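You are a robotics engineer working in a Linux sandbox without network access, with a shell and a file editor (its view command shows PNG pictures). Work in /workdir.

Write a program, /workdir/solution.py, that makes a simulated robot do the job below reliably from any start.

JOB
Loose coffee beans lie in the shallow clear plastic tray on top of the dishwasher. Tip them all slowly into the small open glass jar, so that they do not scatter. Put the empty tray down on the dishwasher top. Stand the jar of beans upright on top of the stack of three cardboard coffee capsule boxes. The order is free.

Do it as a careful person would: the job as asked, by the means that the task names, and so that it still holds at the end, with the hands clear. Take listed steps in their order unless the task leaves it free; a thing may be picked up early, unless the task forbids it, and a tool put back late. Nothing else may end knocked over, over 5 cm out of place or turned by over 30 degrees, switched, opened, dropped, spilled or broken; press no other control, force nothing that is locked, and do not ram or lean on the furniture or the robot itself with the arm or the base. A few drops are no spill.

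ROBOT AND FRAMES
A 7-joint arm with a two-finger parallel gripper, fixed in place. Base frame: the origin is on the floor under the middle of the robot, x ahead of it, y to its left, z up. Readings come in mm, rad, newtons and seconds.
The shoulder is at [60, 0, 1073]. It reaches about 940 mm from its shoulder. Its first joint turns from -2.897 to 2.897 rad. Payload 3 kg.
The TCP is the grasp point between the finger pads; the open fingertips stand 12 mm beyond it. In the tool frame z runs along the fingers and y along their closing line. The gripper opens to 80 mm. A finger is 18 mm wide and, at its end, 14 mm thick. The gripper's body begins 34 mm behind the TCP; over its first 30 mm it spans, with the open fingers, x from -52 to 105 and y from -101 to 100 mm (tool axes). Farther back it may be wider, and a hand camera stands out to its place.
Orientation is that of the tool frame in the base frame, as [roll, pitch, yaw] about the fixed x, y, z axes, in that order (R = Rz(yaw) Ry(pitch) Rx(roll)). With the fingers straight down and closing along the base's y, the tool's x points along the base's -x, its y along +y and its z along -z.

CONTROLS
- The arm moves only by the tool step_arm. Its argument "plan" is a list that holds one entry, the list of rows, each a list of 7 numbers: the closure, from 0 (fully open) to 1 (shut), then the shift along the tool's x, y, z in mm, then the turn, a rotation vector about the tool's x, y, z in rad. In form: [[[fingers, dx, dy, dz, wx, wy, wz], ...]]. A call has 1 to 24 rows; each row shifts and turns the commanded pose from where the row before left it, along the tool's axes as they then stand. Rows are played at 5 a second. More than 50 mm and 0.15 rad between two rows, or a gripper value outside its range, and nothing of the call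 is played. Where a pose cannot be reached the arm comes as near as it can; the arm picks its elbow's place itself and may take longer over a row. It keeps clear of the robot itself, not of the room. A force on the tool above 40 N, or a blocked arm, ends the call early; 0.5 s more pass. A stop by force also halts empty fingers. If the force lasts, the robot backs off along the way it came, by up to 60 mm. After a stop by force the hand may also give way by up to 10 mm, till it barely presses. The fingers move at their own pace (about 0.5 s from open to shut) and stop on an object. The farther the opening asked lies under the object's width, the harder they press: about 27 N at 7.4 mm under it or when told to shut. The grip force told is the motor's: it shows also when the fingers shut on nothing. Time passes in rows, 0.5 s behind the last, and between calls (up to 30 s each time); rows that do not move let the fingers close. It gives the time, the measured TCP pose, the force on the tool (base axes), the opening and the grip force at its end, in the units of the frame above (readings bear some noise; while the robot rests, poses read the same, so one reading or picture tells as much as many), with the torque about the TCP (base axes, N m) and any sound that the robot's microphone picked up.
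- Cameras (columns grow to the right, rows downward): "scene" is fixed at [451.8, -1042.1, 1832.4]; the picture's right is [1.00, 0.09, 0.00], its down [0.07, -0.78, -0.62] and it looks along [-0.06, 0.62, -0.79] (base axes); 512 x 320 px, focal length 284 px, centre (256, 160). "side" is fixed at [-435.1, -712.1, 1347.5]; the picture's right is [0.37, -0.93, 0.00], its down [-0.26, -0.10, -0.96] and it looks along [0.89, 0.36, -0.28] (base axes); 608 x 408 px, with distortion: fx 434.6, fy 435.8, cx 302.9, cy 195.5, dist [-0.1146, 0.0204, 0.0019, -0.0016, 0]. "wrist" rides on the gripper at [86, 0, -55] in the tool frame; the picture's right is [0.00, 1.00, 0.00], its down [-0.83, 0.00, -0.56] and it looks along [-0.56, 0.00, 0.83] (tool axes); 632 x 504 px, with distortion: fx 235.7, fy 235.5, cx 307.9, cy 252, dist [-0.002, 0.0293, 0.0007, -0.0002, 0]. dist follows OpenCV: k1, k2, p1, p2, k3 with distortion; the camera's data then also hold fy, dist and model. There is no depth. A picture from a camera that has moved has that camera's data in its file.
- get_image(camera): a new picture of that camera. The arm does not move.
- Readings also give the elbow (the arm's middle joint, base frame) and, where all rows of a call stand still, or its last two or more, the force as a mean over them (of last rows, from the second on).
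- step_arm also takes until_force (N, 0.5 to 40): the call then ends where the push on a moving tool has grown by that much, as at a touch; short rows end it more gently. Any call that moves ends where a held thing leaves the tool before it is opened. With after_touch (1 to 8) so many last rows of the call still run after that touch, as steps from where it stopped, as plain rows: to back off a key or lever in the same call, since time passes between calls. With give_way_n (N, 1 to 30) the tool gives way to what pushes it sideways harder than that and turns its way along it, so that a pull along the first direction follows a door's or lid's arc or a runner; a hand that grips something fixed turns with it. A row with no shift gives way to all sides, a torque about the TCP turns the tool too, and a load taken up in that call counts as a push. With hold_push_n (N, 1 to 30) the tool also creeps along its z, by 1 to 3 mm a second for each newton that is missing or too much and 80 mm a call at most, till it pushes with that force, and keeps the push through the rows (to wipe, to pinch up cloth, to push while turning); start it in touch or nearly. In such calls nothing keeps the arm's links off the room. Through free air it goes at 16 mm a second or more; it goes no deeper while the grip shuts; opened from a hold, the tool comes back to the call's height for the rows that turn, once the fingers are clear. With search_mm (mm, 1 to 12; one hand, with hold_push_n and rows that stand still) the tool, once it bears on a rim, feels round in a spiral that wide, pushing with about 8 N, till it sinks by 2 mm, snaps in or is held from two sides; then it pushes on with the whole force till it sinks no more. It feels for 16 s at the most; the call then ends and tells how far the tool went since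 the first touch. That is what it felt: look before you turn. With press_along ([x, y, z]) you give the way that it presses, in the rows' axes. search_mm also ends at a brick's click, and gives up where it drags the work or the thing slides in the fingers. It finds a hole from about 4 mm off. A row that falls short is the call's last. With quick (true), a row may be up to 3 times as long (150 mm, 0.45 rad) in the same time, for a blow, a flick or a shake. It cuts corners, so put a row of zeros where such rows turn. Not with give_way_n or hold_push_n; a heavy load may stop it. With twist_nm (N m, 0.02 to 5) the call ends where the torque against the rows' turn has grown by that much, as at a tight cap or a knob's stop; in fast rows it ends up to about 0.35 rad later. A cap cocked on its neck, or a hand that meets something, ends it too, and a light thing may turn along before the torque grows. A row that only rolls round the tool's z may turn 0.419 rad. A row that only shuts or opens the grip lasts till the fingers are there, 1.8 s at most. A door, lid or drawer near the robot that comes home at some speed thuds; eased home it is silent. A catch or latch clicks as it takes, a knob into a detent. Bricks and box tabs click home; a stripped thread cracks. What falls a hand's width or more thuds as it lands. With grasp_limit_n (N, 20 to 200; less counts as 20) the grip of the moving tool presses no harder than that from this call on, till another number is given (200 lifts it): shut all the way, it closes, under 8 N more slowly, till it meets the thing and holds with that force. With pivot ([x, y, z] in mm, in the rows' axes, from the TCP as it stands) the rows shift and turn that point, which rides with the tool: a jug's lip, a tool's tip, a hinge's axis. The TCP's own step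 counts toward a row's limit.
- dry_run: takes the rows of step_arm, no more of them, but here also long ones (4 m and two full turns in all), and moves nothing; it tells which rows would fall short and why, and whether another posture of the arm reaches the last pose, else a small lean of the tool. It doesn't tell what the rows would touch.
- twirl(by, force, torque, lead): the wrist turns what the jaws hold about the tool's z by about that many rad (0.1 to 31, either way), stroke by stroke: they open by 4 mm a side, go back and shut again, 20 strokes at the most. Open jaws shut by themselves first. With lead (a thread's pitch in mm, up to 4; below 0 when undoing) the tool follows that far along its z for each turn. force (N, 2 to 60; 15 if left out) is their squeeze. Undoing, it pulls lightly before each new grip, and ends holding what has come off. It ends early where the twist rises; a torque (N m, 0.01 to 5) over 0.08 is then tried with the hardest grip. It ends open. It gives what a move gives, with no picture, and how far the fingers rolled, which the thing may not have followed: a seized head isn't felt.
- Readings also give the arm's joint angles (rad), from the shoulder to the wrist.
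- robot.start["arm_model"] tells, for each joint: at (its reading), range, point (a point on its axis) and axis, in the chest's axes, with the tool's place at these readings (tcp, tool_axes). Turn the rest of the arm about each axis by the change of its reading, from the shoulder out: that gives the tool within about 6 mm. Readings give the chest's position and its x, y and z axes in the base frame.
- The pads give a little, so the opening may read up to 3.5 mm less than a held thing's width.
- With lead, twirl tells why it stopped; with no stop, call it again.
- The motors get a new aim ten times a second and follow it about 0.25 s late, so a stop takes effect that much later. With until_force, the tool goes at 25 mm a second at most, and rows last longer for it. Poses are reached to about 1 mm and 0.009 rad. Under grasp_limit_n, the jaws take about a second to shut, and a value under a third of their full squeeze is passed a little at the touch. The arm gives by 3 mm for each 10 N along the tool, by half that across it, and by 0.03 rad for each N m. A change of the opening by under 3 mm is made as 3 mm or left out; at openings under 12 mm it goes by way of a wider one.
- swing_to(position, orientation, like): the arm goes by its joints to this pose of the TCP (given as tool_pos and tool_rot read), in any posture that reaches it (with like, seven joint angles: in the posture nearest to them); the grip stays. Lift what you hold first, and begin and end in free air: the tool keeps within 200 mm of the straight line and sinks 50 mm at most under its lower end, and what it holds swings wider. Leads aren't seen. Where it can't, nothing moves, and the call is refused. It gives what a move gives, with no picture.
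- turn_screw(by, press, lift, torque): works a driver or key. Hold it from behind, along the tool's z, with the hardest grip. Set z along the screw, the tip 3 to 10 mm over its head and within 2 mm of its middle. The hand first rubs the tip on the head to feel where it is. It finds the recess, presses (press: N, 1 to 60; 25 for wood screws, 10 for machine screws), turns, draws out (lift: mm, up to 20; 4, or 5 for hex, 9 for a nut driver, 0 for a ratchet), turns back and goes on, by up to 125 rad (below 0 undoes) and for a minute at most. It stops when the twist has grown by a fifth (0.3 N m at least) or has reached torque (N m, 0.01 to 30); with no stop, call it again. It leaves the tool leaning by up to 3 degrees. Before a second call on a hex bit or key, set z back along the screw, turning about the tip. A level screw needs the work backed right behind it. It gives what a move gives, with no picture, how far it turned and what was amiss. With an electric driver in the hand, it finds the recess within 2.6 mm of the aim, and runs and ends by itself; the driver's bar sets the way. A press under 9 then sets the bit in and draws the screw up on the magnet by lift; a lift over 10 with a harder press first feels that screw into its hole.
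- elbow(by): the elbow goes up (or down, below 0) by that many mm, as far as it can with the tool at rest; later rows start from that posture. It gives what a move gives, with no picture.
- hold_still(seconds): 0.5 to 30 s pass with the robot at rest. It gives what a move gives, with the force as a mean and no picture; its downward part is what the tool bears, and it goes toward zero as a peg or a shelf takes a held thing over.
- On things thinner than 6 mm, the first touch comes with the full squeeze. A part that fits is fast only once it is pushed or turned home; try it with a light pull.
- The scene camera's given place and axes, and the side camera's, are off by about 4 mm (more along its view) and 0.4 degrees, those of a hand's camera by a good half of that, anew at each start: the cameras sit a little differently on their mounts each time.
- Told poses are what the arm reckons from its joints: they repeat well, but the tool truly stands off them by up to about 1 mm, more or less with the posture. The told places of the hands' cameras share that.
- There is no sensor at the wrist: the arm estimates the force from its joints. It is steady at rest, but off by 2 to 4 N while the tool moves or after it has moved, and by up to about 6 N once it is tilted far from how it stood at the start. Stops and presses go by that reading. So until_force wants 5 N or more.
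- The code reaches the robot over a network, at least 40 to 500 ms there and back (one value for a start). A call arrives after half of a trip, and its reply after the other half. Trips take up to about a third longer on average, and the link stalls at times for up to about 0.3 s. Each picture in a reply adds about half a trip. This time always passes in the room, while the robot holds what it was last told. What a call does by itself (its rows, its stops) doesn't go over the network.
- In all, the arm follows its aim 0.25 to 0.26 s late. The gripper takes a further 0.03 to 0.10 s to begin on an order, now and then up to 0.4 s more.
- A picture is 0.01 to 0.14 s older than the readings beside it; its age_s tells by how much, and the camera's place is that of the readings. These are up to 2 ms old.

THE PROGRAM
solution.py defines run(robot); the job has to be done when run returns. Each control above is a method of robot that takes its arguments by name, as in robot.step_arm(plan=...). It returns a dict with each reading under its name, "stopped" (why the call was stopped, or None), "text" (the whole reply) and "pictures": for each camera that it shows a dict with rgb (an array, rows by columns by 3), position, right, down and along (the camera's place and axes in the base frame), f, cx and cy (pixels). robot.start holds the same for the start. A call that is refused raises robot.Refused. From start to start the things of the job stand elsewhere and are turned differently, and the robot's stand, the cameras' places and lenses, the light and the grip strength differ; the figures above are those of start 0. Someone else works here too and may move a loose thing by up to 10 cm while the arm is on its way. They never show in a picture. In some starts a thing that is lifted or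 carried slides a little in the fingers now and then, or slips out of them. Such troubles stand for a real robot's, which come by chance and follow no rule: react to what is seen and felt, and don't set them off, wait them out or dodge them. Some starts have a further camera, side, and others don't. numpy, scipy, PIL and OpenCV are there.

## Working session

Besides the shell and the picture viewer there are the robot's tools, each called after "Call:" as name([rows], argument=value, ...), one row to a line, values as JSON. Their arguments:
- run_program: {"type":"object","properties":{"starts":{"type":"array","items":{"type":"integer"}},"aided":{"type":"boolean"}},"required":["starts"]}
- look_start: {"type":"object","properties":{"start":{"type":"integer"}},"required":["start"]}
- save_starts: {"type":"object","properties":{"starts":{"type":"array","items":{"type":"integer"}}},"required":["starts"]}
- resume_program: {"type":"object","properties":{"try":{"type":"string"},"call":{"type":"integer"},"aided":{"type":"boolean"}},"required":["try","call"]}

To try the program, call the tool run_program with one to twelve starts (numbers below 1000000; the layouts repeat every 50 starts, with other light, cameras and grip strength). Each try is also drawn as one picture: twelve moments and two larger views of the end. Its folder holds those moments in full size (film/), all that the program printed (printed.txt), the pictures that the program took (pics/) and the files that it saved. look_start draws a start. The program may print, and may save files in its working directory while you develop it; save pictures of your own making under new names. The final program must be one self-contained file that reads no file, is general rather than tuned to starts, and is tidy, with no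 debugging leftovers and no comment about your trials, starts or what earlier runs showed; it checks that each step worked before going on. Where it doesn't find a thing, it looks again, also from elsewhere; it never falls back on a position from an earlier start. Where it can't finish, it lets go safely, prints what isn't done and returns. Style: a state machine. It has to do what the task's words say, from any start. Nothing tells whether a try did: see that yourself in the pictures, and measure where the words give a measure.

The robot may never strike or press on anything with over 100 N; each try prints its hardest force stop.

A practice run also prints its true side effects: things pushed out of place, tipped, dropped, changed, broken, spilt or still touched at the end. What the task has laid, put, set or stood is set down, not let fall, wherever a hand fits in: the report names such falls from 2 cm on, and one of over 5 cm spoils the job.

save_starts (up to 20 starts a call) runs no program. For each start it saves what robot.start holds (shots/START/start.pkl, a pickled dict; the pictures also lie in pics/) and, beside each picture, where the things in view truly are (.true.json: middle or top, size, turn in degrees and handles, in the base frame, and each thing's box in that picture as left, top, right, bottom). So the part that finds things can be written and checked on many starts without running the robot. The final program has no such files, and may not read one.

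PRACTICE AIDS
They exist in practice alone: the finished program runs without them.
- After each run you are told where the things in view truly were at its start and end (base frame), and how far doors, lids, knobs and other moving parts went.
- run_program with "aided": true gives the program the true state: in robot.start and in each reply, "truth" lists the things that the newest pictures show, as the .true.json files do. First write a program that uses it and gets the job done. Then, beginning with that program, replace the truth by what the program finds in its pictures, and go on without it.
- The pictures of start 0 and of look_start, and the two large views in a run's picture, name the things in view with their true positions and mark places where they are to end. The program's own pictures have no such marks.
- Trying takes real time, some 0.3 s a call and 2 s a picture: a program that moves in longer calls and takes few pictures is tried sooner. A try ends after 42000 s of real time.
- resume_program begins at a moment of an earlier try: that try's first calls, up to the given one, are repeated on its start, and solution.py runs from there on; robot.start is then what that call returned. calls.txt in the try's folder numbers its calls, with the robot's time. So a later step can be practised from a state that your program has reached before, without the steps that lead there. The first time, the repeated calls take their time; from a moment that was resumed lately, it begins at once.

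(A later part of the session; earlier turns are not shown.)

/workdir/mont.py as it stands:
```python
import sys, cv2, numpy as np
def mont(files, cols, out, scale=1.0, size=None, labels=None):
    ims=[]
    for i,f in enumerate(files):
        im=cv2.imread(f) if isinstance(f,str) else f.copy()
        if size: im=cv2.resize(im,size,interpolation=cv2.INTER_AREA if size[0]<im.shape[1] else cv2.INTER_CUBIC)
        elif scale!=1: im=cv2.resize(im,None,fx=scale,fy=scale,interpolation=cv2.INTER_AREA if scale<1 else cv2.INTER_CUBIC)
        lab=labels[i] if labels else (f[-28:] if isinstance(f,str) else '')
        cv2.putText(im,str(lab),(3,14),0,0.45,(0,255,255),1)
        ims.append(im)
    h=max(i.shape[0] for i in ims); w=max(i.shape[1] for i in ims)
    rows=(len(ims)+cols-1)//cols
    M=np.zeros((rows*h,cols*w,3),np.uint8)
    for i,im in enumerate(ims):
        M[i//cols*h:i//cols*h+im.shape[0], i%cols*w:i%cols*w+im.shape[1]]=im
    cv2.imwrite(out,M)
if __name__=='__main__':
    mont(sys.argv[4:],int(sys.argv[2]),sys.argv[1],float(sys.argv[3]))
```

View /workdir/v/a.png

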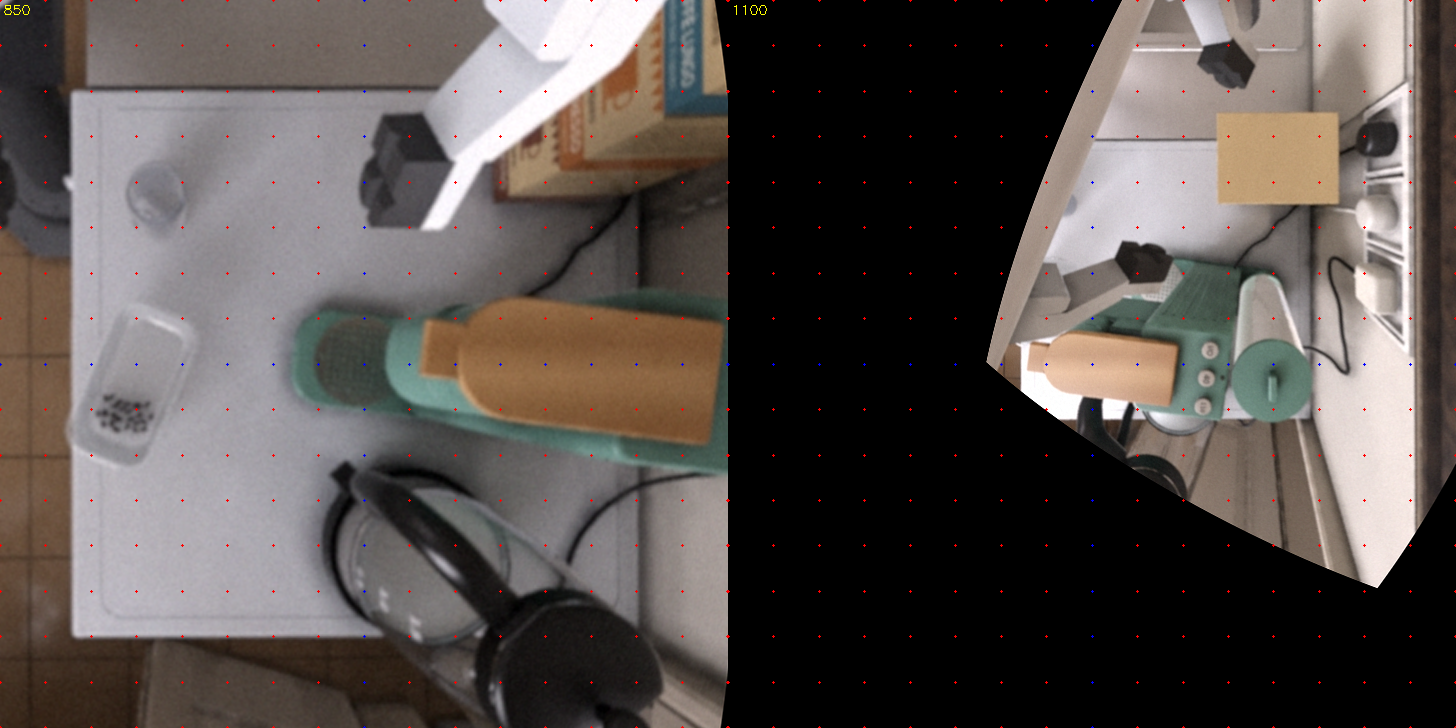

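View /workdir/v/b.png

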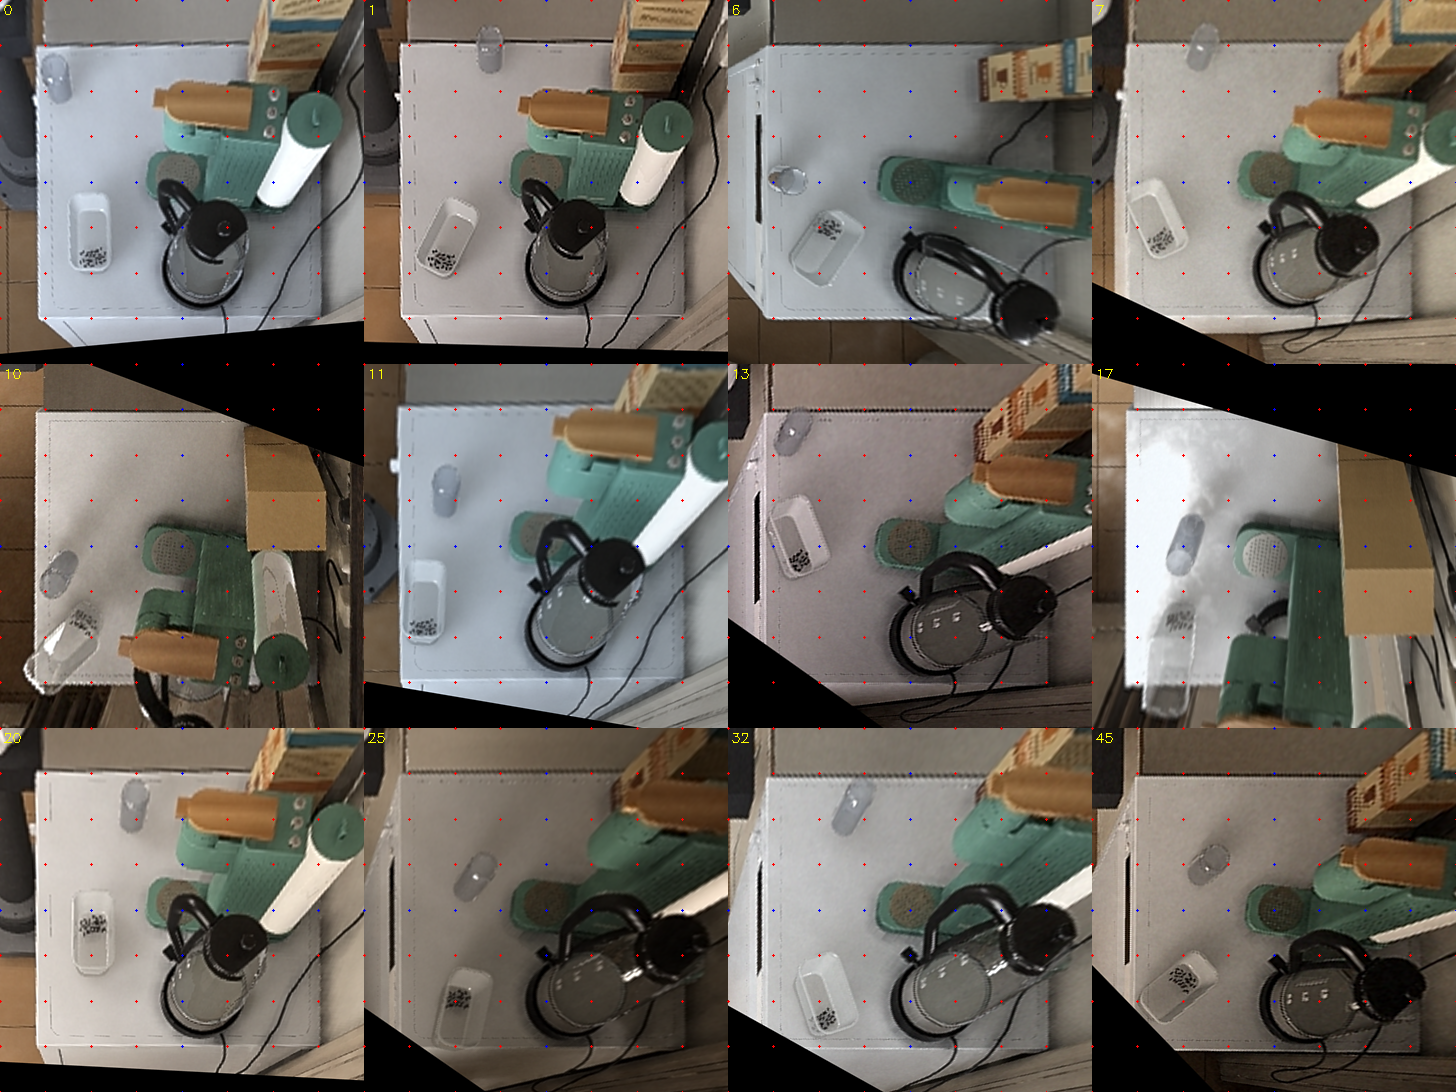

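```bash
cd /workdir
mkdir -p src; cat > src/a_head.py <<'E'
"""Tip the coffee beans from the tray into the jar, put the tray down, stand the jar on the box stack.

Lengths are in mm and angles in rad, in the base frame unless a name says otherwise.
A pose is a 4 x 4 matrix. The job itself is the state machine in class Job.
"""
import cv2
import numpy as np
from scipy import ndimage, optimize
from scipy.spatial.transform import Rotation

DEG = np.pi / 180
UP = np.array([0.0, 0.0, 1.0])

# The things of the job.
TOP_Z = 850.0                       # height of the dishwasher top
TOP_DEPTH, TOP_WIDTH = 620.0, 600.0
TRAY_H = 61.0
TRAY_RIM = (80.0, 44.5, 24.0)       # half length, half width, corner radius
TRAY_MOUTH = (75.0, 40.0, 19.0)
TRAY_FLOOR = (68.0, 33.0, 14.0)
TRAY_TAPER = 7 * DEG
JAR_H, JAR_R, JAR_MOUTH_R = 70.0, 30.0, 26.0
BOX_DEPTH, BOX_WIDTH, STACK_H = 125.0, 94.0, 267.0

# The hand camera in the tool frame.
EYE = np.array([86.0, 0.0, -55.0])
GAZE = np.array([-0.562, 0.0, 0.827])


# ---------------------------------------------------------------- geometry

def turn(axis, angle):
    """Pose that turns about an axis through the origin."""
    if isinstance(axis, str):
        axis = np.eye(3)["xyz".index(axis)]
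    pose = np.eye(4)
    pose[:3, :3] = cv2.Rodrigues(np.asarray(axis, float) * angle)[0]
    return pose


def shift(x, y=None, z=None):
    pose = np.eye(4)
    pose[:3, 3] = x if y is None else (x, y, z)
    return pose


def inverse(pose):
    return np.linalg.inv(pose)


def apply(pose, points):
    return np.asarray(points, float) @ pose[:3, :3].T + pose[:3, 3]


def flat(x, y, yaw=0.0, z=TOP_Z):
    """Pose of a thing that stands upright at x, y."""
    return shift(x, y, z) @ turn("z", yaw)


def heading(pose):
    return np.arctan2(pose[1, 0], pose[0, 0])


def wrap(angle):
    return (angle + np.pi) % (2 * np.pi) - np.pi


def hand(yaw, pitch=0.0, roll=0.0):
    """Tool turn with the camera side toward yaw and the fingers leaning that way by pitch."""
    return turn("z", yaw) @ turn("x", roll) @ turn("y", -pitch) @ np.diag([1.0, -1.0, -1.0, 1.0])


def rotvec(pose):
    return Rotation.from_matrix(pose[..., :3, :3]).as_rotvec()


def apart(a, b):
    """Distance and angle between two poses."""
    return np.linalg.norm(a[:3, 3] - b[:3, 3]), np.linalg.norm(rotvec(inverse(a) @ b))


def between(a, b, step, swing):
    """Poses on the straight way from a (left out) to b, at most step mm and swing rad apart."""
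    w = rotvec(inverse(a) @ b)
    d = b[:3, 3] - a[:3, 3]
    n = max(1, int(np.ceil(max(np.linalg.norm(d) / step, np.linalg.norm(w) / swing))))
    return [shift(d * k / n) @ a @ turn(w, k / n) for k in range(1, n + 1)]


def outline(shape, z, spacing=4.0):
    """Points and outward normals of a rounded rectangle (half length, half width, radius)."""
    a, b, r = shape
    points, normals = [], []
    for quarter, (sx, sy) in enumerate(((1, 1), (-1, 1), (-1, -1), (1, -1))):
        centre = np.array([sx * (a - r), sy * (b - r)])
        n = max(2, int(round(r * np.pi / 2 / spacing)))
        for t in (quarter + (np.arange(n) + 0.5) / n) * np.pi / 2:
            normals.append([np.cos(t), np.sin(t)])
            points.append(centre + r * np.array(normals[-1]))
        t = (quarter + 1) * np.pi / 2
        out, along = np.array([np.cos(t), np.sin(t)]), np.array([-np.sin(t), np.cos(t)])
        length = 2 * ((a if quarter % 2 == 0 else b) - r)
        n = int(round(length / spacing))
        for k in range(n):
            normals.append(out)
            points.append(centre + r * out + along * length * (k + 0.5) / n)
    n = len(points)
    return np.c_[points, np.full(n, z)], np.c_[normals, np.zeros(n)]


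def circle(radius, z, spacing=3.0):
    return outline((radius, radius, radius), z, spacing)

E
cat > src/b_kin.py <<'E'

# ---------------------------------------------------------------- the arm's model and the room

class Kinematics:
    """Forward and inverse kinematics for many postures at once."""

    def __init__(self, start):
        model = start["arm_model"]
        chest = shift(start["chest position"])
        chest[:3, :3] = np.array(start["chest axes"]).T
        self.at = np.array(model["at"])
        self.low, self.high = np.array(model["range"]).T
        self.points = apply(chest, model["point"])
        self.axes = np.array(model["axis"]) @ chest[:3, :3].T
        self.axes /= np.linalg.norm(self.axes, axis=1, keepdims=True)
        self.tcp = apply(chest, model["tcp"])
        self.tool = Rotation.from_matrix(chest[:3, :3] @ np.array(model["tool_axes"]).T).as_matrix()
        self.cross = np.array([np.cross(np.eye(3), axis) for axis in self.axes])
        self.shoulder = self.points[0]

    def forward(self, q):
        """Tool poses, joint places and joint axes of the postures q."""
        n = len(q)
        rot, move = np.tile(np.eye(3), (n, 1, 1)), np.zeros((n, 3))
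        places, axes = np.empty((n, 7, 3)), np.empty((n, 7, 3))
        for j, k in enumerate(self.cross):
            places[:, j], axes[:, j] = rot @ self.points[j] + move, rot @ self.axes[j]
            angle = (q[:, j] - self.at[j])[:, None, None]
            rot = rot @ (np.eye(3) + np.sin(angle) * k + (1 - np.cos(angle)) * (k @ k))
            move = places[:, j] - rot @ self.points[j]
        poses = np.tile(np.eye(4), (n, 1, 1))
        poses[:, :3, :3], poses[:, :3, 3] = rot @ self.tool, rot @ self.tcp + move
        return poses, places, axes

    def solve(self, goals, q, rounds):
        """Postures near q that reach the goals; also how far each misses, and its joint places."""
        middle, half = (self.low + self.high) / 2, (self.high - self.low) / 2
        scale = 300.0
        for k in range(rounds + 1):
            poses, places, axes = self.forward(q)
            spin = goals[:, :3, :3] @ poses[:, :3, :3].transpose(0, 2, 1)
            error = np.c_[(goals[:, :3, 3] - poses[:, :3, 3]) / scale, rotvec(spin)]
            miss = np.linalg.norm(error, axis=1)
            if k == rounds:
                return q, miss * scale, places
            error *= np.minimum(1, 0.5 / (miss + 1e-9))[:, None]
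            lever = np.cross(axes, poses[:, None, :3, 3] - places) / scale
            jac_t = np.concatenate([lever, axes], axis=2)
            jac = jac_t.transpose(0, 2, 1)
            ease = -0.4 * ((q - middle) / half) ** 7
            ease[:, 2] -= 0.1 * q[:, 2]
            if k == rounds - 1:
                ease[:] = 0
            rest = error[..., None] - jac @ ease[..., None]
            q = q + ease + (jac_t @ np.linalg.solve(jac @ jac_t + 1e-3 * np.eye(6), rest))[..., 0]
            q = np.clip(q, self.low, self.high)

    def seed(self, goals):
        """An elbow-up posture that faces each goal, to start solving from."""
        wrist = goals[:, :3, 3] - 150 * goals[:, :3, 2] - self.shoulder
        q = np.tile([0.0, 0.0, 0.0, 1.9, 0.0, 1.2, 0.0], (len(goals), 1))
        q[:, 0] = np.arctan2(wrist[:, 1], wrist[:, 0])
        spin = self.forward(q)[0][:, :3, :3].transpose(0, 2, 1) @ goals[:, :3, :3]
        roll = np.arctan2(spin[:, 1, 0] - spin[:, 0, 1], spin[:, 0, 0] + spin[:, 1, 1])
        middle = (self.low[6] + self.high[6]) / 2
        q[:, 6] = middle + wrap(roll - middle)
        return np.clip(q, self.low, self.high)

    def slack(self, q):
        """How far (rad) each posture is from a joint's stop or from a stretched elbow."""
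        return np.minimum(np.minimum(q - self.low, self.high - q).min(axis=1), q[:, 3] - 0.55)


# Balls (x, y, z, radius) that cover the hand, its camera and the flange, in the tool frame.
HAND_BALLS = np.array(
    [[0, y, z, 30] for y in (-78, -40, 0, 40, 78) for z in (-60, -82)]
    + [[-32, y, -62, 26] for y in (-72, 72)]
    + [[90, 0, -62, 28], [60, 0, -92, 22], [0, 0, -130, 48], [0, 0, -180, 55], [0, 0, -235, 55]], float)

# Blocks (depth from, to, left from, to, height from, to) in the frame of the dishwasher top,
# whose origin is the middle of its front edge.
FURNITURE = np.array([
    [0, 640, -300, 1500, -900, 0],        # dishwasher and sink counter
    [240, 580, -62, 62, 0, 258],          # coffee machine
    [275, 455, -285, -105, 0, 270],       # kettle
    [262, 345, -150, -70, 0, 250],        # its handle
    [590, 700, -1500, 1500, 340, 1500],   # picture
    [605, 700, -1500, 1500, -900, 340],   # wall and sockets
    [350, 600, 720, 810, 0, 300],         # tap
], float)
STACK_SPOT = np.array([523.0, 223.0, STACK_H])


class Room:
    """What the arm has to keep clear of."""

    def __init__(self, top):
        self.top = top
        self.stack = top @ shift(STACK_SPOT)

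    def clearance(self, balls, things=()):
        """Least gap of each set of balls (n, m, 4) to the furniture, the stack and the given blocks."""
        low, high = FURNITURE[:, 0::2], FURNITURE[:, 1::2]
        blocks = [(self.top @ shift((a + b) / 2), (b - a) / 2) for a, b in zip(low, high)]
        blocks.append((self.stack @ shift(0, 0, -STACK_H / 2), np.array([BOX_DEPTH, BOX_WIDTH, STACK_H]) / 2))
        gaps = [block_gap(balls, *block) for block in blocks + list(things)]
        return np.min(gaps, axis=(0, 2))


def block_gap(balls, pose, half):
    out = np.abs(apply(inverse(pose), balls[..., :3])) - half
    return np.linalg.norm(np.maximum(out, 0), axis=-1) + np.minimum(out.max(axis=-1), 0) - balls[..., 3]


def tray_block(tray):
    return tray @ shift(0, 0, TRAY_H / 2), np.array([TRAY_RIM[0], TRAY_RIM[1], TRAY_H / 2])


def jar_block(jar):
    return jar @ shift(0, 0, JAR_H / 2), np.array([JAR_R - 2, JAR_R - 2, JAR_H / 2])


def carried(poses, balls):
    """Balls that ride with each of the poses, in the base frame."""
    centres = balls[:, :3] @ poses[:, :3, :3].transpose(0, 2, 1) + poses[:, None, :3, 3]
    return np.concatenate([centres, np.tile(balls[:, 3:], (len(poses), 1, 1))], axis=2)


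def arm_balls(poses, places):
    """Balls that cover the hand and the forearm."""
    share = np.linspace(0, 1, 6)[None, :, None]
    centres = places[:, None, 3] * (1 - share) + places[:, None, 4] * share
    forearm = np.concatenate([centres, np.full((len(poses), 6, 1), 72.0)], axis=2)
    return np.concatenate([carried(poses, HAND_BALLS), forearm], axis=1)

E
cat > exp_plan.py <<'E'
exec(open('src/a_head.py').read()+open('src/b_kin.py').read())
import pickle, json, glob, time
def load(s):
    st=pickle.load(open(f'shots/{s}/start.pkl','rb')); T={}
    for f in glob.glob(f'shots/{s}/pics/*.true.json'):
        for t in json.load(open(f))['things']: T[t['name']]=t
    D=T['dishwasher top']; top=flat(*D['top'][:2],(D['yaw']+90)*DEG)@shift(-120,0,0)
    tray=flat(*T['food box']['centre'][:2],T['food box']['yaw']*DEG); jar=flat(*T['yoghurt jar']['centre'][:2])
    return st,top,tray,jar
def grip_pose(side,pitch): return shift(-25,side*38.5,49)@hand(0,pitch,-side*TRAY_TAPER)
def pour(jar,h,side,th):
    lip=np.array([73,-side*38,61.])
    f=np.clip((th/DEG-20)/50,0,1)
    return jar@turn('z',h)@shift(-30+20*f,0,JAR_H+3+12*(1-f))@turn('y',th)@turn('z',side*45*DEG)@shift(-lip)
def follow(K,room,paths,things):
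    q=K.seed(paths[:,0]); n=len(paths)
    sl=np.full(n,9.);ms=np.zeros(n);cl=np.full(n,999.);self_=np.full(n,999.)
    for i in range(paths.shape[1]):
        q,m,pl=K.solve(paths[:,i],q,25 if i==0 else 6)
        B=arm_balls(paths[:,i],pl)
        sl=np.minimum(sl,K.slack(q)); ms=np.maximum(ms,m); cl=np.minimum(cl,room.clearance(B,things))
        self_=np.minimum(self_,(np.linalg.norm(B[:,:-6,:2]-K.shoulder[:2],axis=2)-B[:,:-6,3]).min(1)-90)
    return sl,ms,cl,self_
if __name__=='__main__':
  for s in range(50):
    st,top,tray,jar=load(s); K=Kinematics(st); room=Room(top); t0=time.time()
    C=[];P=[]
    for flip in (0,np.pi):
      for side in (1,-1):
        for pitch in (30*DEG,):
          G=grip_pose(side,pitch); t=tray@turn('z',flip)
          for h in np.arange(0,360,15)*DEG:
            p0=pour(jar,h,side,0); dy=wrap(heading(p0)-heading(t))
            for d in (dy,dy-np.sign(dy)*2*np.pi):
              if abs(d)>4.2: continue
              path=[t@G]+[shift((p0[:3,3]-t[:3,3])*k/8)@t@turn('z',d*k/8)@G for k in range(1,9)]+[pour(jar,h,side,th*DEG)@G for th in (20,40,60,80,100,120)]
              C.append((flip,side,pitch,h,d));P.append(path)
    P=np.array(P); sl,ms,cl,se=follow(K,room,P,[])
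    sc=np.minimum(np.minimum(sl,cl/80),se/120)-ms/10; b=np.argmax(sc)
    print(s,jar[:2,3],'best %.2f'%sc[b],'slack %.2f clr %.0f self %.0f'%(sl[b],cl[b],se[b]),'side',C[b][1],'h %.0f turn %.0f'%(wrap(C[b][3]-heading(top))/DEG,C[b][4]/DEG),'n>.2:',(sc>.2).sum(),'%.1fs'%(time.time()-t0))
E
python3 exp_plan.py
```

```text
0 [ 266. -340.] best 0.38 slack 0.44 clr 30 self 206 side -1 h -120 turn -76 n>.2: 2 0.2s
1 [ 412. -331.] best 0.02 slack 0.02 clr 48 self 261 side -1 h 45 turn 117 n>.2: 0 0.2s
2 [ 440. -346.] best 0.04 slack 0.06 clr 4 self 262 side -1 h 30 turn 138 n>.2: 0 0.2s
3 [ 426. -409.] best 0.16 slack 0.46 clr 13 self 404 side 1 h 45 turn 74 n>.2: 0 0.2s
4 [ 343. -419.] best 0.33 slack 0.34 clr 27 self 352 side 1 h 45 turn 34 n>.2: 4 0.2s
5 [ 427. -305.] best 0.18 slack 0.32 clr 14 self 331 side 1 h 45 turn 45 n>.2: 0 0.2s
6 [ 195. -532.] best 0.24 slack 0.24 clr 35 self 326 side 1 h 60 turn 50 n>.2: 1 0.2s
7 [ 319. -225.] best 0.29 slack 0.29 clr 46 self 188 side -1 h -135 turn -115 n>.2: 1 0.2s
8 [ 312. -395.] best -0.16 slack 0.44 clr -13 self 213 side -1 h -105 turn -42 n>.2: 0 0.2s
9 [ 328. -424.] best 0.38 slack 0.38 clr 34 self 265 side 1 h -135 turn -24 n>.2: 3 0.2s
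10 [ 283. -520.] best -0.22 slack 0.22 clr -17 self 360 side 1 h 60 turn 60 n>.2: 0 0.2s
11 [ 364. -458.] best 0.22 slack 0.22 clr 28 self 204 side 1 h -105 turn 33 n>.2: 1 0.2s
12 [ 431. -344.] best -0.17 slack 0.39 clr -13 self 362 side 1 h 45 turn 78 n>.2: 0 0.2s
13 [ 211. -262.] best 0.20 slack 0.31 clr 16 self 148 side 1 h 15 turn -231 n>.2: 1 0.2s
14 [ 260. -471.] best 0.28 slack 0.28 clr 33 self 307 side 1 h 60 turn 25 n>.2: 4 0.2s
15 [ 244. -500.] best -0.43 slack 0.47 clr -34 self 341 side -1 h -135 turn -47 n>.2: 0 0.2s
16 [ 315. -345.] best -0.06 slack 0.39 clr -5 self 194 side -1 h -105 turn -13 n>.2: 0 0.2s
17 [ 360. -441.] best -0.22 slack 0.01 clr -18 self 307 side -1 h 30 turn 79 n>.2: 0 0.2s
18 [ 341. -440.] best 0.33 slack 0.33 clr 40 self 236 side 1 h -120 turn -34 n>.2: 2 0.2s
19 [ 352. -363.] best 0.11 slack 0.11 clr 10 self 151 side 1 h -105 turn 16 n>.2: 0 0.2s
20 [ 374. -348.] best -0.12 slack 0.31 clr -10 self 324 side 1 h 45 turn 0 n>.2: 0 0.2s
21 [ 399. -291.] best 0.27 slack 0.27 clr 42 self 301 side 1 h 45 turn 84 n>.2: 1 0.2s
22 [ 478. -352.] best -0.19 slack 0.50 clr -15 self 400 side 1 h 45 turn 85 n>.2: 0 0.2s
23 [ 220. -341.] best 0.38 slack 0.47 clr 30 self 210 side -1 h -135 turn -73 n>.2: 2 0.2s
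24 [ 353. -310.] best 0.47 slack 0.47 clr 41 self 221 side -1 h -105 turn -45 n>.2: 3 0.2s
25 [ 309. -495.] best -0.44 slack 0.19 clr -36 self 184 side 1 h -105 turn 42 n>.2: 0 0.2s
26 [ 445. -436.] best 0.16 slack 0.16 clr 15 self 343 side -1 h 30 turn 136 n>.2: 0 0.2s
27 [ 433. -369.] best 0.23 slack 0.41 clr 18 self 284 side 1 h -120 turn -9 n>.2: 2 0.2s
28 [ 304. -440.] best 0.36 slack 0.38 clr 29 self 260 side 1 h -135 turn -28 n>.2: 5 0.2s
29 [ 310. -376.] best 0.53 slack 0.53 clr 48 self 250 side -1 h -120 turn -52 n>.2: 7 0.2s
30 [ 250. -344.] best 0.18 slack 0.18 clr 63 self 205 side 1 h 60 turn 87 n>.2: 0 0.2s
31 [ 191. -396.] best 0.20 slack 0.20 clr 52 self 236 side 1 h 45 turn 90 n>.2: 1 0.2s
32 [344. 384.] best 0.33 slack 0.33 clr 56 self 213 side -1 h 30 turn 56 n>.2: 1 0.2s
33 [ 318. -370.] best 0.39 slack 0.39 clr 37 self 253 side -1 h -120 turn -113 n>.2: 3 0.2s
34 [ 374. -279.] best 0.22 slack 0.22 clr 33 self 275 side 1 h 45 turn 27 n>.2: 1 0.2s
35 [ 415. -457.] best -0.50 slack 0.51 clr -40 self 428 side 1 h 45 turn 113 n>.2: 0 0.2s
36 [ 276. -279.] best 0.41 slack 0.49 clr 33 self 205 side -1 h -135 turn -106 n>.2: 3 0.2s
37 [ 338. -371.] best 0.29 slack 0.29 clr 29 self 314 side 1 h 45 turn 14 n>.2: 2 0.2s
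38 [ 419. -306.] best 0.34 slack 0.34 clr 52 self 238 side 1 h -120 turn -47 n>.2: 4 0.2s
39 [ 269. -339.] best 0.41 slack 0.41 clr 34 self 249 side -1 h -150 turn -97 n>.2: 4 0.2s
40 [ 444. -324.] best 0.39 slack 0.39 clr 38 self 269 side 1 h -120 turn -5 n>.2: 3 0.2s
41 [ 326. -529.] best -0.08 slack 0.02 clr -6 self 320 side -1 h 15 turn 132 n>.2: 0 0.2s
42 [ 323. -457.] best 0.28 slack 0.32 clr 23 self 337 side 1 h 60 turn 112 n>.2: 3 0.2s
43 [ 471. -325.] best 0.14 slack 0.14 clr 52 self 262 side -1 h 30 turn 95 n>.2: 0 0.2s
44 [ 267. -306.] best 0.18 slack 0.18 clr 52 self 162 side 1 h 75 turn 131 n>.2: 0 0.2s
45 [403. 357.] best 0.01 slack 0.02 clr 33 self 272 side -1 h 45 turn 139 n>.2: 0 0.2s
46 [ 287. -362.] best 0.47 slack 0.47 clr 42 self 228 side -1 h -120 turn -44 n>.2: 6 0.2s
47 [ 407. -560.] best -0.29 slack 0.53 clr -24 self 358 side 1 h -120 turn -16 n>.2: 0 0.2s
48 [ 403. -441.] best 0.32 slack 0.43 clr 26 self 293 side 1 h -120 turn 2 n>.2: 2 0.2s
49 [ 374. -429.] best 0.23 slack 0.23 clr 29 self 198 side 1 h -105 turn 25 n>.2: 1 0.2s
```

```bash
cd /workdir; cat > exp_plan2.py <<'E'
from exp_plan import *
def pour2(jar,h,side,th,beta):
    lip=np.array([56+24*np.cos(beta),-side*(20.5+24*np.sin(beta)),61.])
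    f=np.clip((th/DEG-20)/50,0,1)
    return jar@turn('z',h)@shift(-30+20*f,0,JAR_H+3+12*(1-f))@turn('y',th)@turn('z',side*beta)@shift(-lip)
st,top,tray,jar=load(0); K=Kinematics(st)
for pitch,beta in [(30,45),(45,45),(55,45),(45,55),(15,45)]:
  print('pitch',pitch,'beta',beta)
  for O in [(165,-490),(215,-540),(265,-590)]:
    top=flat(*O); room=Room(top); line=''
    for u in (70,140,210):
      for v in (200,100,0,-100):
        jar=top@shift(u,v,0); C=[];P=[]
        for side in (1,-1):
          G=grip_pose(side,pitch*DEG)
          for h in np.arange(-180,180,15):
            C.append((side,h)); P.append([pour2(jar,h*DEG,side,th*DEG,beta*DEG)@G for th in (0,20,40,60,80,100,120)])
        sl,ms,cl,se=follow(K,room,np.array(P),[])
        sc=np.minimum(np.minimum(sl,cl/80),se/120)-ms/10; C=np.array(C)
        for side in (1,-1):
            b=np.argmax(np.where(C[:,0]==side,sc,-9)); line+='%4.1f@%4d '%(sc[b],C[b,1])
        line+='|'
      line+='\n'
    if O[0]==215 or (pitch,beta)==(45,45): print(O);print(line,end='')
print('grasp')
for pitch in (30,45):
  o=[]
  for s in range(50):
    st,top,tray,jar=load(s); room=Room(top); P=[]
    for side in (1,-1):
      for flip in (0,np.pi):
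        g=tray@turn('z',flip)@grip_pose(side,pitch*DEG); P.append([shift(0,0,60)@g,g])
    sl,ms,cl,se=follow(K,room,np.array(P),[jar_block(jar)])
    sc=np.minimum(np.minimum(sl,cl/80),se/120)-ms/10
    o.append('%d:%.1f/%.1f'%(s,max(sc[:2]),max(sc[2:])))
  print(pitch,' '.join(o))
E
python3 exp_plan2.py
```

```text
pitch 30 beta 45
(215, -540)
 0.2@  15  0.7@-150 | 0.4@-150  0.5@-120 | 0.3@-120 -0.7@-150 |-0.5@-135 -1.0@  60 |
 0.3@-150  0.5@-135 | 0.4@-135 -0.2@-120 | 0.1@-105 -1.0@-150 |-0.7@-135 -1.2@   0 |
 0.4@-120  0.3@  15 | 0.0@-150 -0.7@-150 |-0.5@-120 -0.5@  75 |-0.9@-135 -4.7@  45 |
pitch 45 beta 45
(165, -490)
 0.3@  75  0.6@-135 | 0.3@  75  0.4@-120 | 0.3@-135  0.1@  45 |-0.0@-120  0.1@  45 |
 0.2@  60  0.2@-120 | 0.2@-150  0.1@  60 | 0.2@-120  0.1@  60 |-0.3@-120 -0.3@  45 |
 0.1@-135  0.1@  60 | 0.2@-135  0.2@  60 |-0.4@-120 -1.0@-135 |-0.8@-120 -0.9@  60 |
(215, -540)
 0.3@  75  0.7@-135 | 0.4@-165  0.4@-120 | 0.4@-135 -1.0@-150 |-0.4@-135  0.2@  45 |
 0.2@  60  0.2@-120 | 0.4@-150 -0.1@   0 | 0.2@-120  0.1@  60 |-0.7@-135 -0.3@  45 |
 0.4@-135  0.2@  75 | 0.2@-135 -0.9@-150 |-0.4@-120 -0.5@  60 |-0.8@-120 -1.0@  45 |
(265, -590)
 0.3@  60  0.7@-135 | 0.5@-150  0.2@  60 | 0.4@-135  0.1@  45 |-0.4@-135  0.0@  45 |
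 0.4@-135  0.2@-120 | 0.5@-135 -0.3@-135 | 0.2@-120  0.2@  60 |-0.7@-135 -0.8@  30 |
 0.5@-120 -0.2@-135 | 0.2@-135  0.1@  60 |-0.4@-120 -0.5@  60 |-1.1@-135 -3.2@  15 |
pitch 55 beta 45
(215, -540)
 0.3@  75  0.6@-120 | 0.3@-150  0.3@-120 | 0.4@-135 -0.0@  45 |-0.3@-135  0.2@  45 |
 0.2@  60  0.2@-120 | 0.4@-150  0.2@  45 |-0.1@-135 -1.1@  60 |-0.3@-120 -0.3@  45 |
 0.3@-135  0.3@  60 | 0.3@-135  0.1@  30 |-0.3@-120 -0.3@  60 |-0.7@-120 -1.0@  30 |
pitch 45 beta 55
(215, -540)
 0.4@  75  0.6@-120 | 0.2@-135  0.3@ 120 | 0.3@-150  0.1@  45 |-0.0@-135  0.1@  45 |
 0.1@-135  0.1@  60 | 0.3@-150  0.2@ 105 |-0.0@-120  0.1@  45 |-0.5@-135 -0.2@  45 |
 0.3@-120  0.0@  60 | 0.3@-135 -0.5@  60 |-0.0@-105 -0.3@  60 |-0.7@-120 -1.1@  15 |
pitch 15 beta 45
(215, -540)
 0.2@  15  0.5@-150 | 0.3@-135  0.5@-120 | 0.4@-120  0.1@ 120 |-0.7@ 165 -0.9@-165 |
 0.3@-120  0.6@-150 | 0.4@-120 -0.1@-120 |-0.2@-120 -0.9@-135 |-0.8@-180 -1.0@-165 |
 0.3@-120  0.0@-135 |-0.2@-150 -0.6@-135 |-0.7@-120 -0.9@  15 |-1.1@-165 -3.0@  15 |
grasp
30 0:-0.3/0.6 1:-0.5/0.6 2:0.8/0.0 3:0.8/0.3 4:0.3/0.6 5:0.3/0.6 6:0.7/-0.2 7:0.6/0.4 8:0.2/0.7 9:0.6/0.2 10:0.8/-0.2 11:0.5/0.7 12:0.7/0.6 13:0.7/0.3 14:0.5/0.5 15:-2.0/0.5 16:0.1/0.6 17:-0.2/0.6 18:-0.2/0.3 19:0.5/0.5 20:0.4/0.5 21:0.6/0.6 22:0.7/0.6 23:0.7/0.6 24:0.4/0.7 25:-0.0/0.6 26:0.6/0.2 27:0.4/0.5 28:0.2/0.3 29:0.9/0.6 30:0.8/0.6 31:-0.2/0.4 32:0.3/0.7 33:0.5/0.3 34:0.8/0.6 35:0.5/0.4 36:0.4/0.6 37:0.5/0.5 38:0.3/0.3 39:0.9/0.6 40:0.7/0.3 41:0.3/0.4 42:0.1/0.5 43:0.2/0.7 44:0.6/0.5 45:0.9/0.5 46:0.9/0.6 47:0.1/0.5 48:0.4/0.4 49:0.5/0.7
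45 0:-0.4/0.3 1:-0.8/0.4 2:0.7/-0.5 3:0.7/0.4 4:-0.8/0.4 5:-0.4/0.3 6:0.2/-0.2 7:0.0/0.1 8:-0.0/0.4 9:-0.3/0.1 10:0.5/-0.4 11:0.4/0.3 12:0.6/0.4 13:0.5/0.2 14:0.1/0.3 15:-0.8/0.0 16:-0.5/0.2 17:-0.2/0.4 18:-0.2/-1.0 19:0.1/0.1 20:-0.4/0.1 21:0.4/0.4 22:0.5/0.5 23:0.3/0.4 24:0.1/0.5 25:-0.3/0.4 26:0.4/-0.4 27:0.2/0.2 28:-0.0/0.1 29:0.7/0.4 30:0.7/0.4 31:-0.2/0.4 32:0.2/0.3 33:0.3/0.5 34:0.7/0.4 35:0.4/0.6 36:0.4/0.4 37:-0.7/0.4 38:0.4/0.6 39:0.7/0.3 40:0.4/0.0 41:0.4/0.4 42:-0.1/0.5 43:-0.1/0.4 44:0.4/0.6 45:0.7/0.3 46:0.7/0.4 47:0.1/0.6 48:-0.2/0.1 49:0.4/0.3
```

```bash
cd /workdir; cat > src/c_arm.py <<'E'

# ---------------------------------------------------------------- moving and looking

class Stuck(Exception):
    """A step could not be carried out."""


class Arm:
    """Moves the tool through poses given in the base frame and keeps the latest readings."""

    def __init__(self, robot):
        self.robot = robot
        self.closure = 0.0
        self.take(robot.start)

    def take(self, reply):
        self.reply = reply
        self.pose = shift(reply["tool_pos"])
        self.pose[:3, :3] = Rotation.from_euler("xyz", reply["tool_rot"]).as_matrix()
        self.joints = np.array(reply["joint angles"])
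        self.gap = reply["finger_gap"]
        return reply

    def rows(self, poses):
        rows, last = [], self.pose
        for pose in poses:
            step = inverse(last) @ pose
            rows.append([float(v) for v in (self.closure, *step[:3, 3], *rotvec(step))])
            last = pose
        return rows

    def play(self, poses, **options):
        """Go through the poses, one a row. True if the tool got to the last one."""
        poses = list(poses)
        while poses:
            part = between(self.pose, poses.pop(0), 48, 0.145)
            room = 24 - len(part)
            part, poses = part + poses[:room], poses[room:]
            self.take(self.robot.step_arm(plan=[self.rows(part)], **options))
            distance, angle = apart(self.pose, part[-1])
            if self.reply["stopped"] or distance > 6 or angle > 0.05:
                return False
        return True

    def line(self, goal, step=35.0, swing=0.12, **options):
        return self.play(between(self.pose, goal, step, swing), **options)

    def open_to(self, gap, **options):
        self.closure = float(np.clip(1 - gap / 80, 0, 1))
        self.take(self.robot.step_arm(plan=[self.rows([self.pose] * 3)], **options))

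    def look(self, camera="wrist"):
        return self.robot.get_image(camera=camera)["pictures"][camera]

E
cat > exp1.py <<'E'
import pickle
LOG=[]
def shot(a,name,cam='wrist'):
    r=a.robot.get_image(camera=cam)
    LOG.append(dict(name=name,cam=cam,pic=r['pictures'][cam],truth=r.get('truth'),pose=a.pose.copy(),q=a.joints,gap=a.gap))
    return {t['name']:t for t in r['truth']}
def grip_pose(side,pitch): return shift(-25,side*38.5,49)@hand(0,pitch,-side*TRAY_TAPER)
def pour(jar,h,side,th):
    lip=np.array([73,-side*38,61.])
    f=np.clip((th/DEG-20)/50,0,1)
    return jar@turn('z',h)@shift(-30+20*f,0,JAR_H+4+12*(1-f))@turn('y',th)@turn('z',side*45*DEG)@shift(-lip)
def run(robot):
    a=Arm(robot); K=Kinematics(robot.start)
    T={t['name']:t for t in robot.start['truth']}
    tray=flat(*T['food box']['centre'][:2],T['food box']['yaw']*DEG+np.pi); jar=flat(*T['yoghurt jar']['centre'][:2])
    side=-1; h=-120*DEG
    G=grip_pose(side,30*DEG); g=tray@G
    a.line(shift(0,0,300)@g); a.line(shift(0,0,60)@g); a.open_to(34); shot(a,'hover')
    a.line(g,step=12); shot(a,'down'); print(a.reply['text'])
    a.open_to(0); print(a.reply['text']); t=shot(a,'shut'); print(t['food box'])
    a.line(shift(0,0,25)@g,step=6); t=shot(a,'lift'); print(a.gap,t['food box']); shot(a,'lift','side')
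    print(a.line(pour(jar,h,side,0)@G,step=15,swing=0.06)); t=shot(a,'p0'); print(t['food box'],a.joints); shot(a,'p0','side')
    last=0
    for th in (30,50,65,75,82,88,94,100,106,112,120):
        ok=a.play([pour(jar,h,side,x*DEG)@G for x in np.arange(last,th+.01,2.5 if th<70 else 1.0)[1:]]); last=th
        t=shot(a,'p%d'%th); print(th,ok,a.gap,a.joints,a.reply['contact_force'],t['food box']['centre'],t['food box']['tilt'],apply(a.pose@inverse(G),[0,0,30.5]).round(),t.get('yoghurt jar',{}).get('centre'))
        if th in (88,106): shot(a,'p%d'%th,'side')
    a.play([pour(jar,h,side,x*DEG)@G for x in np.arange(115,-1,-5)])
    shot(a,'back')
    a.line(shift(0,0,25)@g); a.line(g,step=5); a.open_to(34); a.line(shift(0,0,100)@g)
    a.line(jar@shift(0,0,200)@hand(-1.57,0.6)@shift(-EYE)); shot(a,'jar')
    pickle.dump(LOG,open('log.pkl','wb'))
E
cat src/a_head.py src/b_kin.py src/c_arm.py exp1.py > solution.py
```

```text
(no output)
```

Call:
run_program(starts=[29], aided=true)

```text
start 29: the program ran to its end; ended at 54 s after 46 calls; force stops 0; side effects: spilled 3 ml or g; something was spilt; picture: runs/006_start29/film.png
truly, at the start (base frame, mm): food box middle [286.0, -561.0, 880.0], turned 67.0 degrees; yoghurt jar middle [310.0, -376.0, 885.0], turned -144.0 degrees; dishwasher top top [335.0, -540.0, 850.0], turned -90.0 degrees; sealed box of medium roast capsules middle [738.0, -317.0, 1072.0], turned -90.0 degrees
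truly, at the end (base frame, mm): food box middle [290.0, -562.0, 880.0], turned 67.0 degrees; yoghurt jar middle [305.0, -251.0, 885.0], turned -71.0 degrees; dishwasher top top [335.0, -540.0, 850.0], turned -90.0 degrees; sealed box of medium roast capsules middle [738.0, -317.0, 1072.0], turned -90.0 degrees; dishwasher start button middle [212.0, -368.0, 792.0], slid to -0.0 (shut 0.0, open 3.0); dishwasher programme dial middle [206.0, -318.0, 790.0], turned to 0.0 degrees (shut 0.0, open 120.0); dishwasher power button middle [212.0, -268.0, 792.0], slid to -0.0 (shut 0.0, open 3.0); capsule lid middle [550.0, -542.0, 1099.0], turned to -0.0 degrees (shut 0.0, open 85.0); coffee machine middle [619.0, -551.0, 973.0], turned -97.0 degrees; kettle switch middle [502.0, -657.0, 888.0], turned to 0.0 degrees (shut 0.0, open 14.0); sealed box of mild roast capsules middle [738.0, -319.0, 983.0], turned -89.0 degrees; sealed box of dark roast capsules middle [738.0, -317.0, 894.0], turned -89.0 degrees
truly, parts that move: capsule lid turns from 0 (shut) to 85 (open) degrees: -0 at the start, -0 to -0 on the way, -0 at the end; kettle lid turns from 0 (shut) to 82 (open) degrees: -0 at the start, -0 to -0 on the way, -0 at the end; coffee machine lungo button slides from 0 (shut) to 3 (open) mm: -0 at the start, -0 to -0 on the way, -0 at the end; coffee machine espresso button slides from 0 (shut) to 3 (open) mm: -0 at the start, -0 to -0 on the way, -0 at the end; kettle switch turns from 0 (shut) to 14 (open) degrees: 0 at the start, 0 to 0 on the way, 0 at the end; coffee machine power button slides from 0 (shut) to 3 (open) mm: -0 at the start, -0 to -0 on the way, -0 at the end; dishwasher start button slides from 0 (shut) to 3 (open) mm: -0 at the start, -0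 to -0 on the way, -0 at the end; dishwasher programme dial turns from 0 (shut) to 120 (open) degrees: 0 at the start, 0 to 0 on the way, 0 at the end
ct_force: [-0.2, -2.8, 2.1]
mean force: [-0.46, -2.72, 2.2]
torque: [0.31, 0.07, -0.15]
finger_gap: 7.6
grip_force: 22.4
joint angles: [-1.389, 0.243, 0.138, 2.328, -1.255, 0.293, -1.22]
elbow: [99.0, -151.0, 1359.8]
joints allow a turn about the tool's z of: [3.316, -2.443]
chest position: [0.2, 0.2, 1073.0]
chest axes: [[1.0, 0.0, 0.0], [0.0, 1.0, 0.0], [0.0, 0.0, 1.0]]
{'name': 'food box', 'centre': [288.0, -562.0, 880.0], 'size': [162.0, 90.0, 61.0], 'yaw': 66.0, 'tilt': 0, 'foot_top_z': [850.0, 911.0]}
7.6 {'name': 'food box', 'centre': [288.0, -561.0, 906.0], 'size': [162.0, 90.0, 61.0], 'yaw': 67.0, 'tilt': 0, 'foot_top_z': [875.0, 937.0]}
True
{'name': 'food box', 'centre': [387.0, -296.0, 905.0], 'size': [162.0, 90.0, 61.0], 'yaw': 15.0, 'tilt': 0, 'foot_top_z': [874.0, 936.0]} [-0.937  0.047  0.459  2.421 -0.511  1.077 -0.374]
30 True 7.6 [-0.993 -0.096  0.316  2.37   0.042  1.15  -1.009] [1.8, 0.7, -1.2] [387.0, -297.0, 946.0] 29 [ 386. -294.  947.] [305.0, -251.0, 885.0]
50 True 7.6 [-1.054 -0.047  0.187  2.241  0.29   1.374 -1.344] [-0.2, 0.2, -0.3] [378.0, -311.0, 968.0] 50 [ 377. -309.  970.] [305.0, -251.0, 885.0]
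65 True 7.6 [-1.115  0.061  0.113  2.103  0.405  1.583 -1.52 ] [0.8, 0.2, -1.7] [369.0, -327.0, 982.0] 64 [ 367. -325.  983.] [305.0, -251.0, 885.0]
75 True 7.6 [-1.264  0.159  0.182  1.997  0.463  1.733 -1.6  ] [0.0, 1.7, -1.4] [362.0, -338.0, 991.0] 74 [ 361. -337.  992.] [305.0, -251.0, 885.0]
82 True 7.6 [-1.295  0.227  0.162  1.929  0.504  1.833 -1.651] [1.6, 1.2, 0.0] [358.0, -346.0, 996.0] 81 [ 356. -344.  997.] [305.0, -251.0, 885.0]
88 True 7.6 [-1.323  0.298  0.152  1.859  0.543  1.929 -1.691] [0.2, 2.5, -1.6] [355.0, -352.0, 1001.0] 88 [ 354. -350. 1002.] [305.0, -251.0, 885.0]
94 True 7.6 [-1.349  0.37   0.145  1.794  0.567  2.014 -1.717] [1.5, 3.5, -0.3] [349.0, -359.0, 1003.0] 93 [ 348. -358. 1004.] [305.0, -251.0, 885.0]
100 True 7.6 [-1.377  0.447  0.145  1.724  0.599  2.1   -1.745] [1.5, 1.8, -0.7] [346.0, -367.0, 1005.0] 99 [ 345. -366. 1006.] [305.0, -251.0, 885.0]
106 True 7.6 [-1.405  0.531  0.147  1.651  0.632  2.194 -1.754] [2.0, 2.9, -0.4] [341.0, -374.0, 1007.0] 105 [ 340. -373. 1008.] [305.0, -251.0, 885.0]
112 True 7.6 [-1.429  0.607  0.15   1.588  0.668  2.265 -1.756] [0.4, 2.5, -0.3] [338.0, -381.0, 1006.0] 111 [ 336. -380. 1008.] [305.0, -251.0, 885.0]
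120 True 7.6 [-1.464  0.726  0.164  1.491  0.716  2.381 -1.758] [0.7, 3.7, 0.1] [331.0, -391.0, 1006.0] 119 [ 330. -390. 1007.] [305.0, -251.0, 885.0]
```

```bash
cd /workdir; python3 - <<'E'
import pickle, cv2
from mont import mont
L=pickle.load(open('runs/006_start29/log.pkl','rb'))
for l in L[:8]: print(l['name'],[ (t['name'],t['centre']) for t in l['truth'] if t['name']=='yoghurt jar'])
W=[l for l in L if l['cam']=='wrist' and l['name'] in ('hover','shut','p0','p50','p75','p82','p88','p94','p100','p106','p112','p120')]
B=lambda l: l['pic']['rgb'][...,::-1].copy()
mont([B(l) for l in W],4,'v/a.png',0.62,labels=[l['name'] for l in W])
mont([B(l) for l in L if l['cam']=='side'][1:],3,'v/b.png',0.85)
E
```

```text
hover [('yoghurt jar', [310.0, -376.0, 885.0])]
down [('yoghurt jar', [310.0, -376.0, 885.0])]
shut [('yoghurt jar', [310.0, -376.0, 885.0])]
lift [('yoghurt jar', [310.0, -376.0, 885.0])]
lift [('yoghurt jar', [310.0, -376.0, 885.0])]
p0 [('yoghurt jar', [305.0, -251.0, 885.0])]
p0 [('yoghurt jar', [305.0, -251.0, 885.0])]
p30 [('yoghurt jar', [305.0, -251.0, 885.0])]
```

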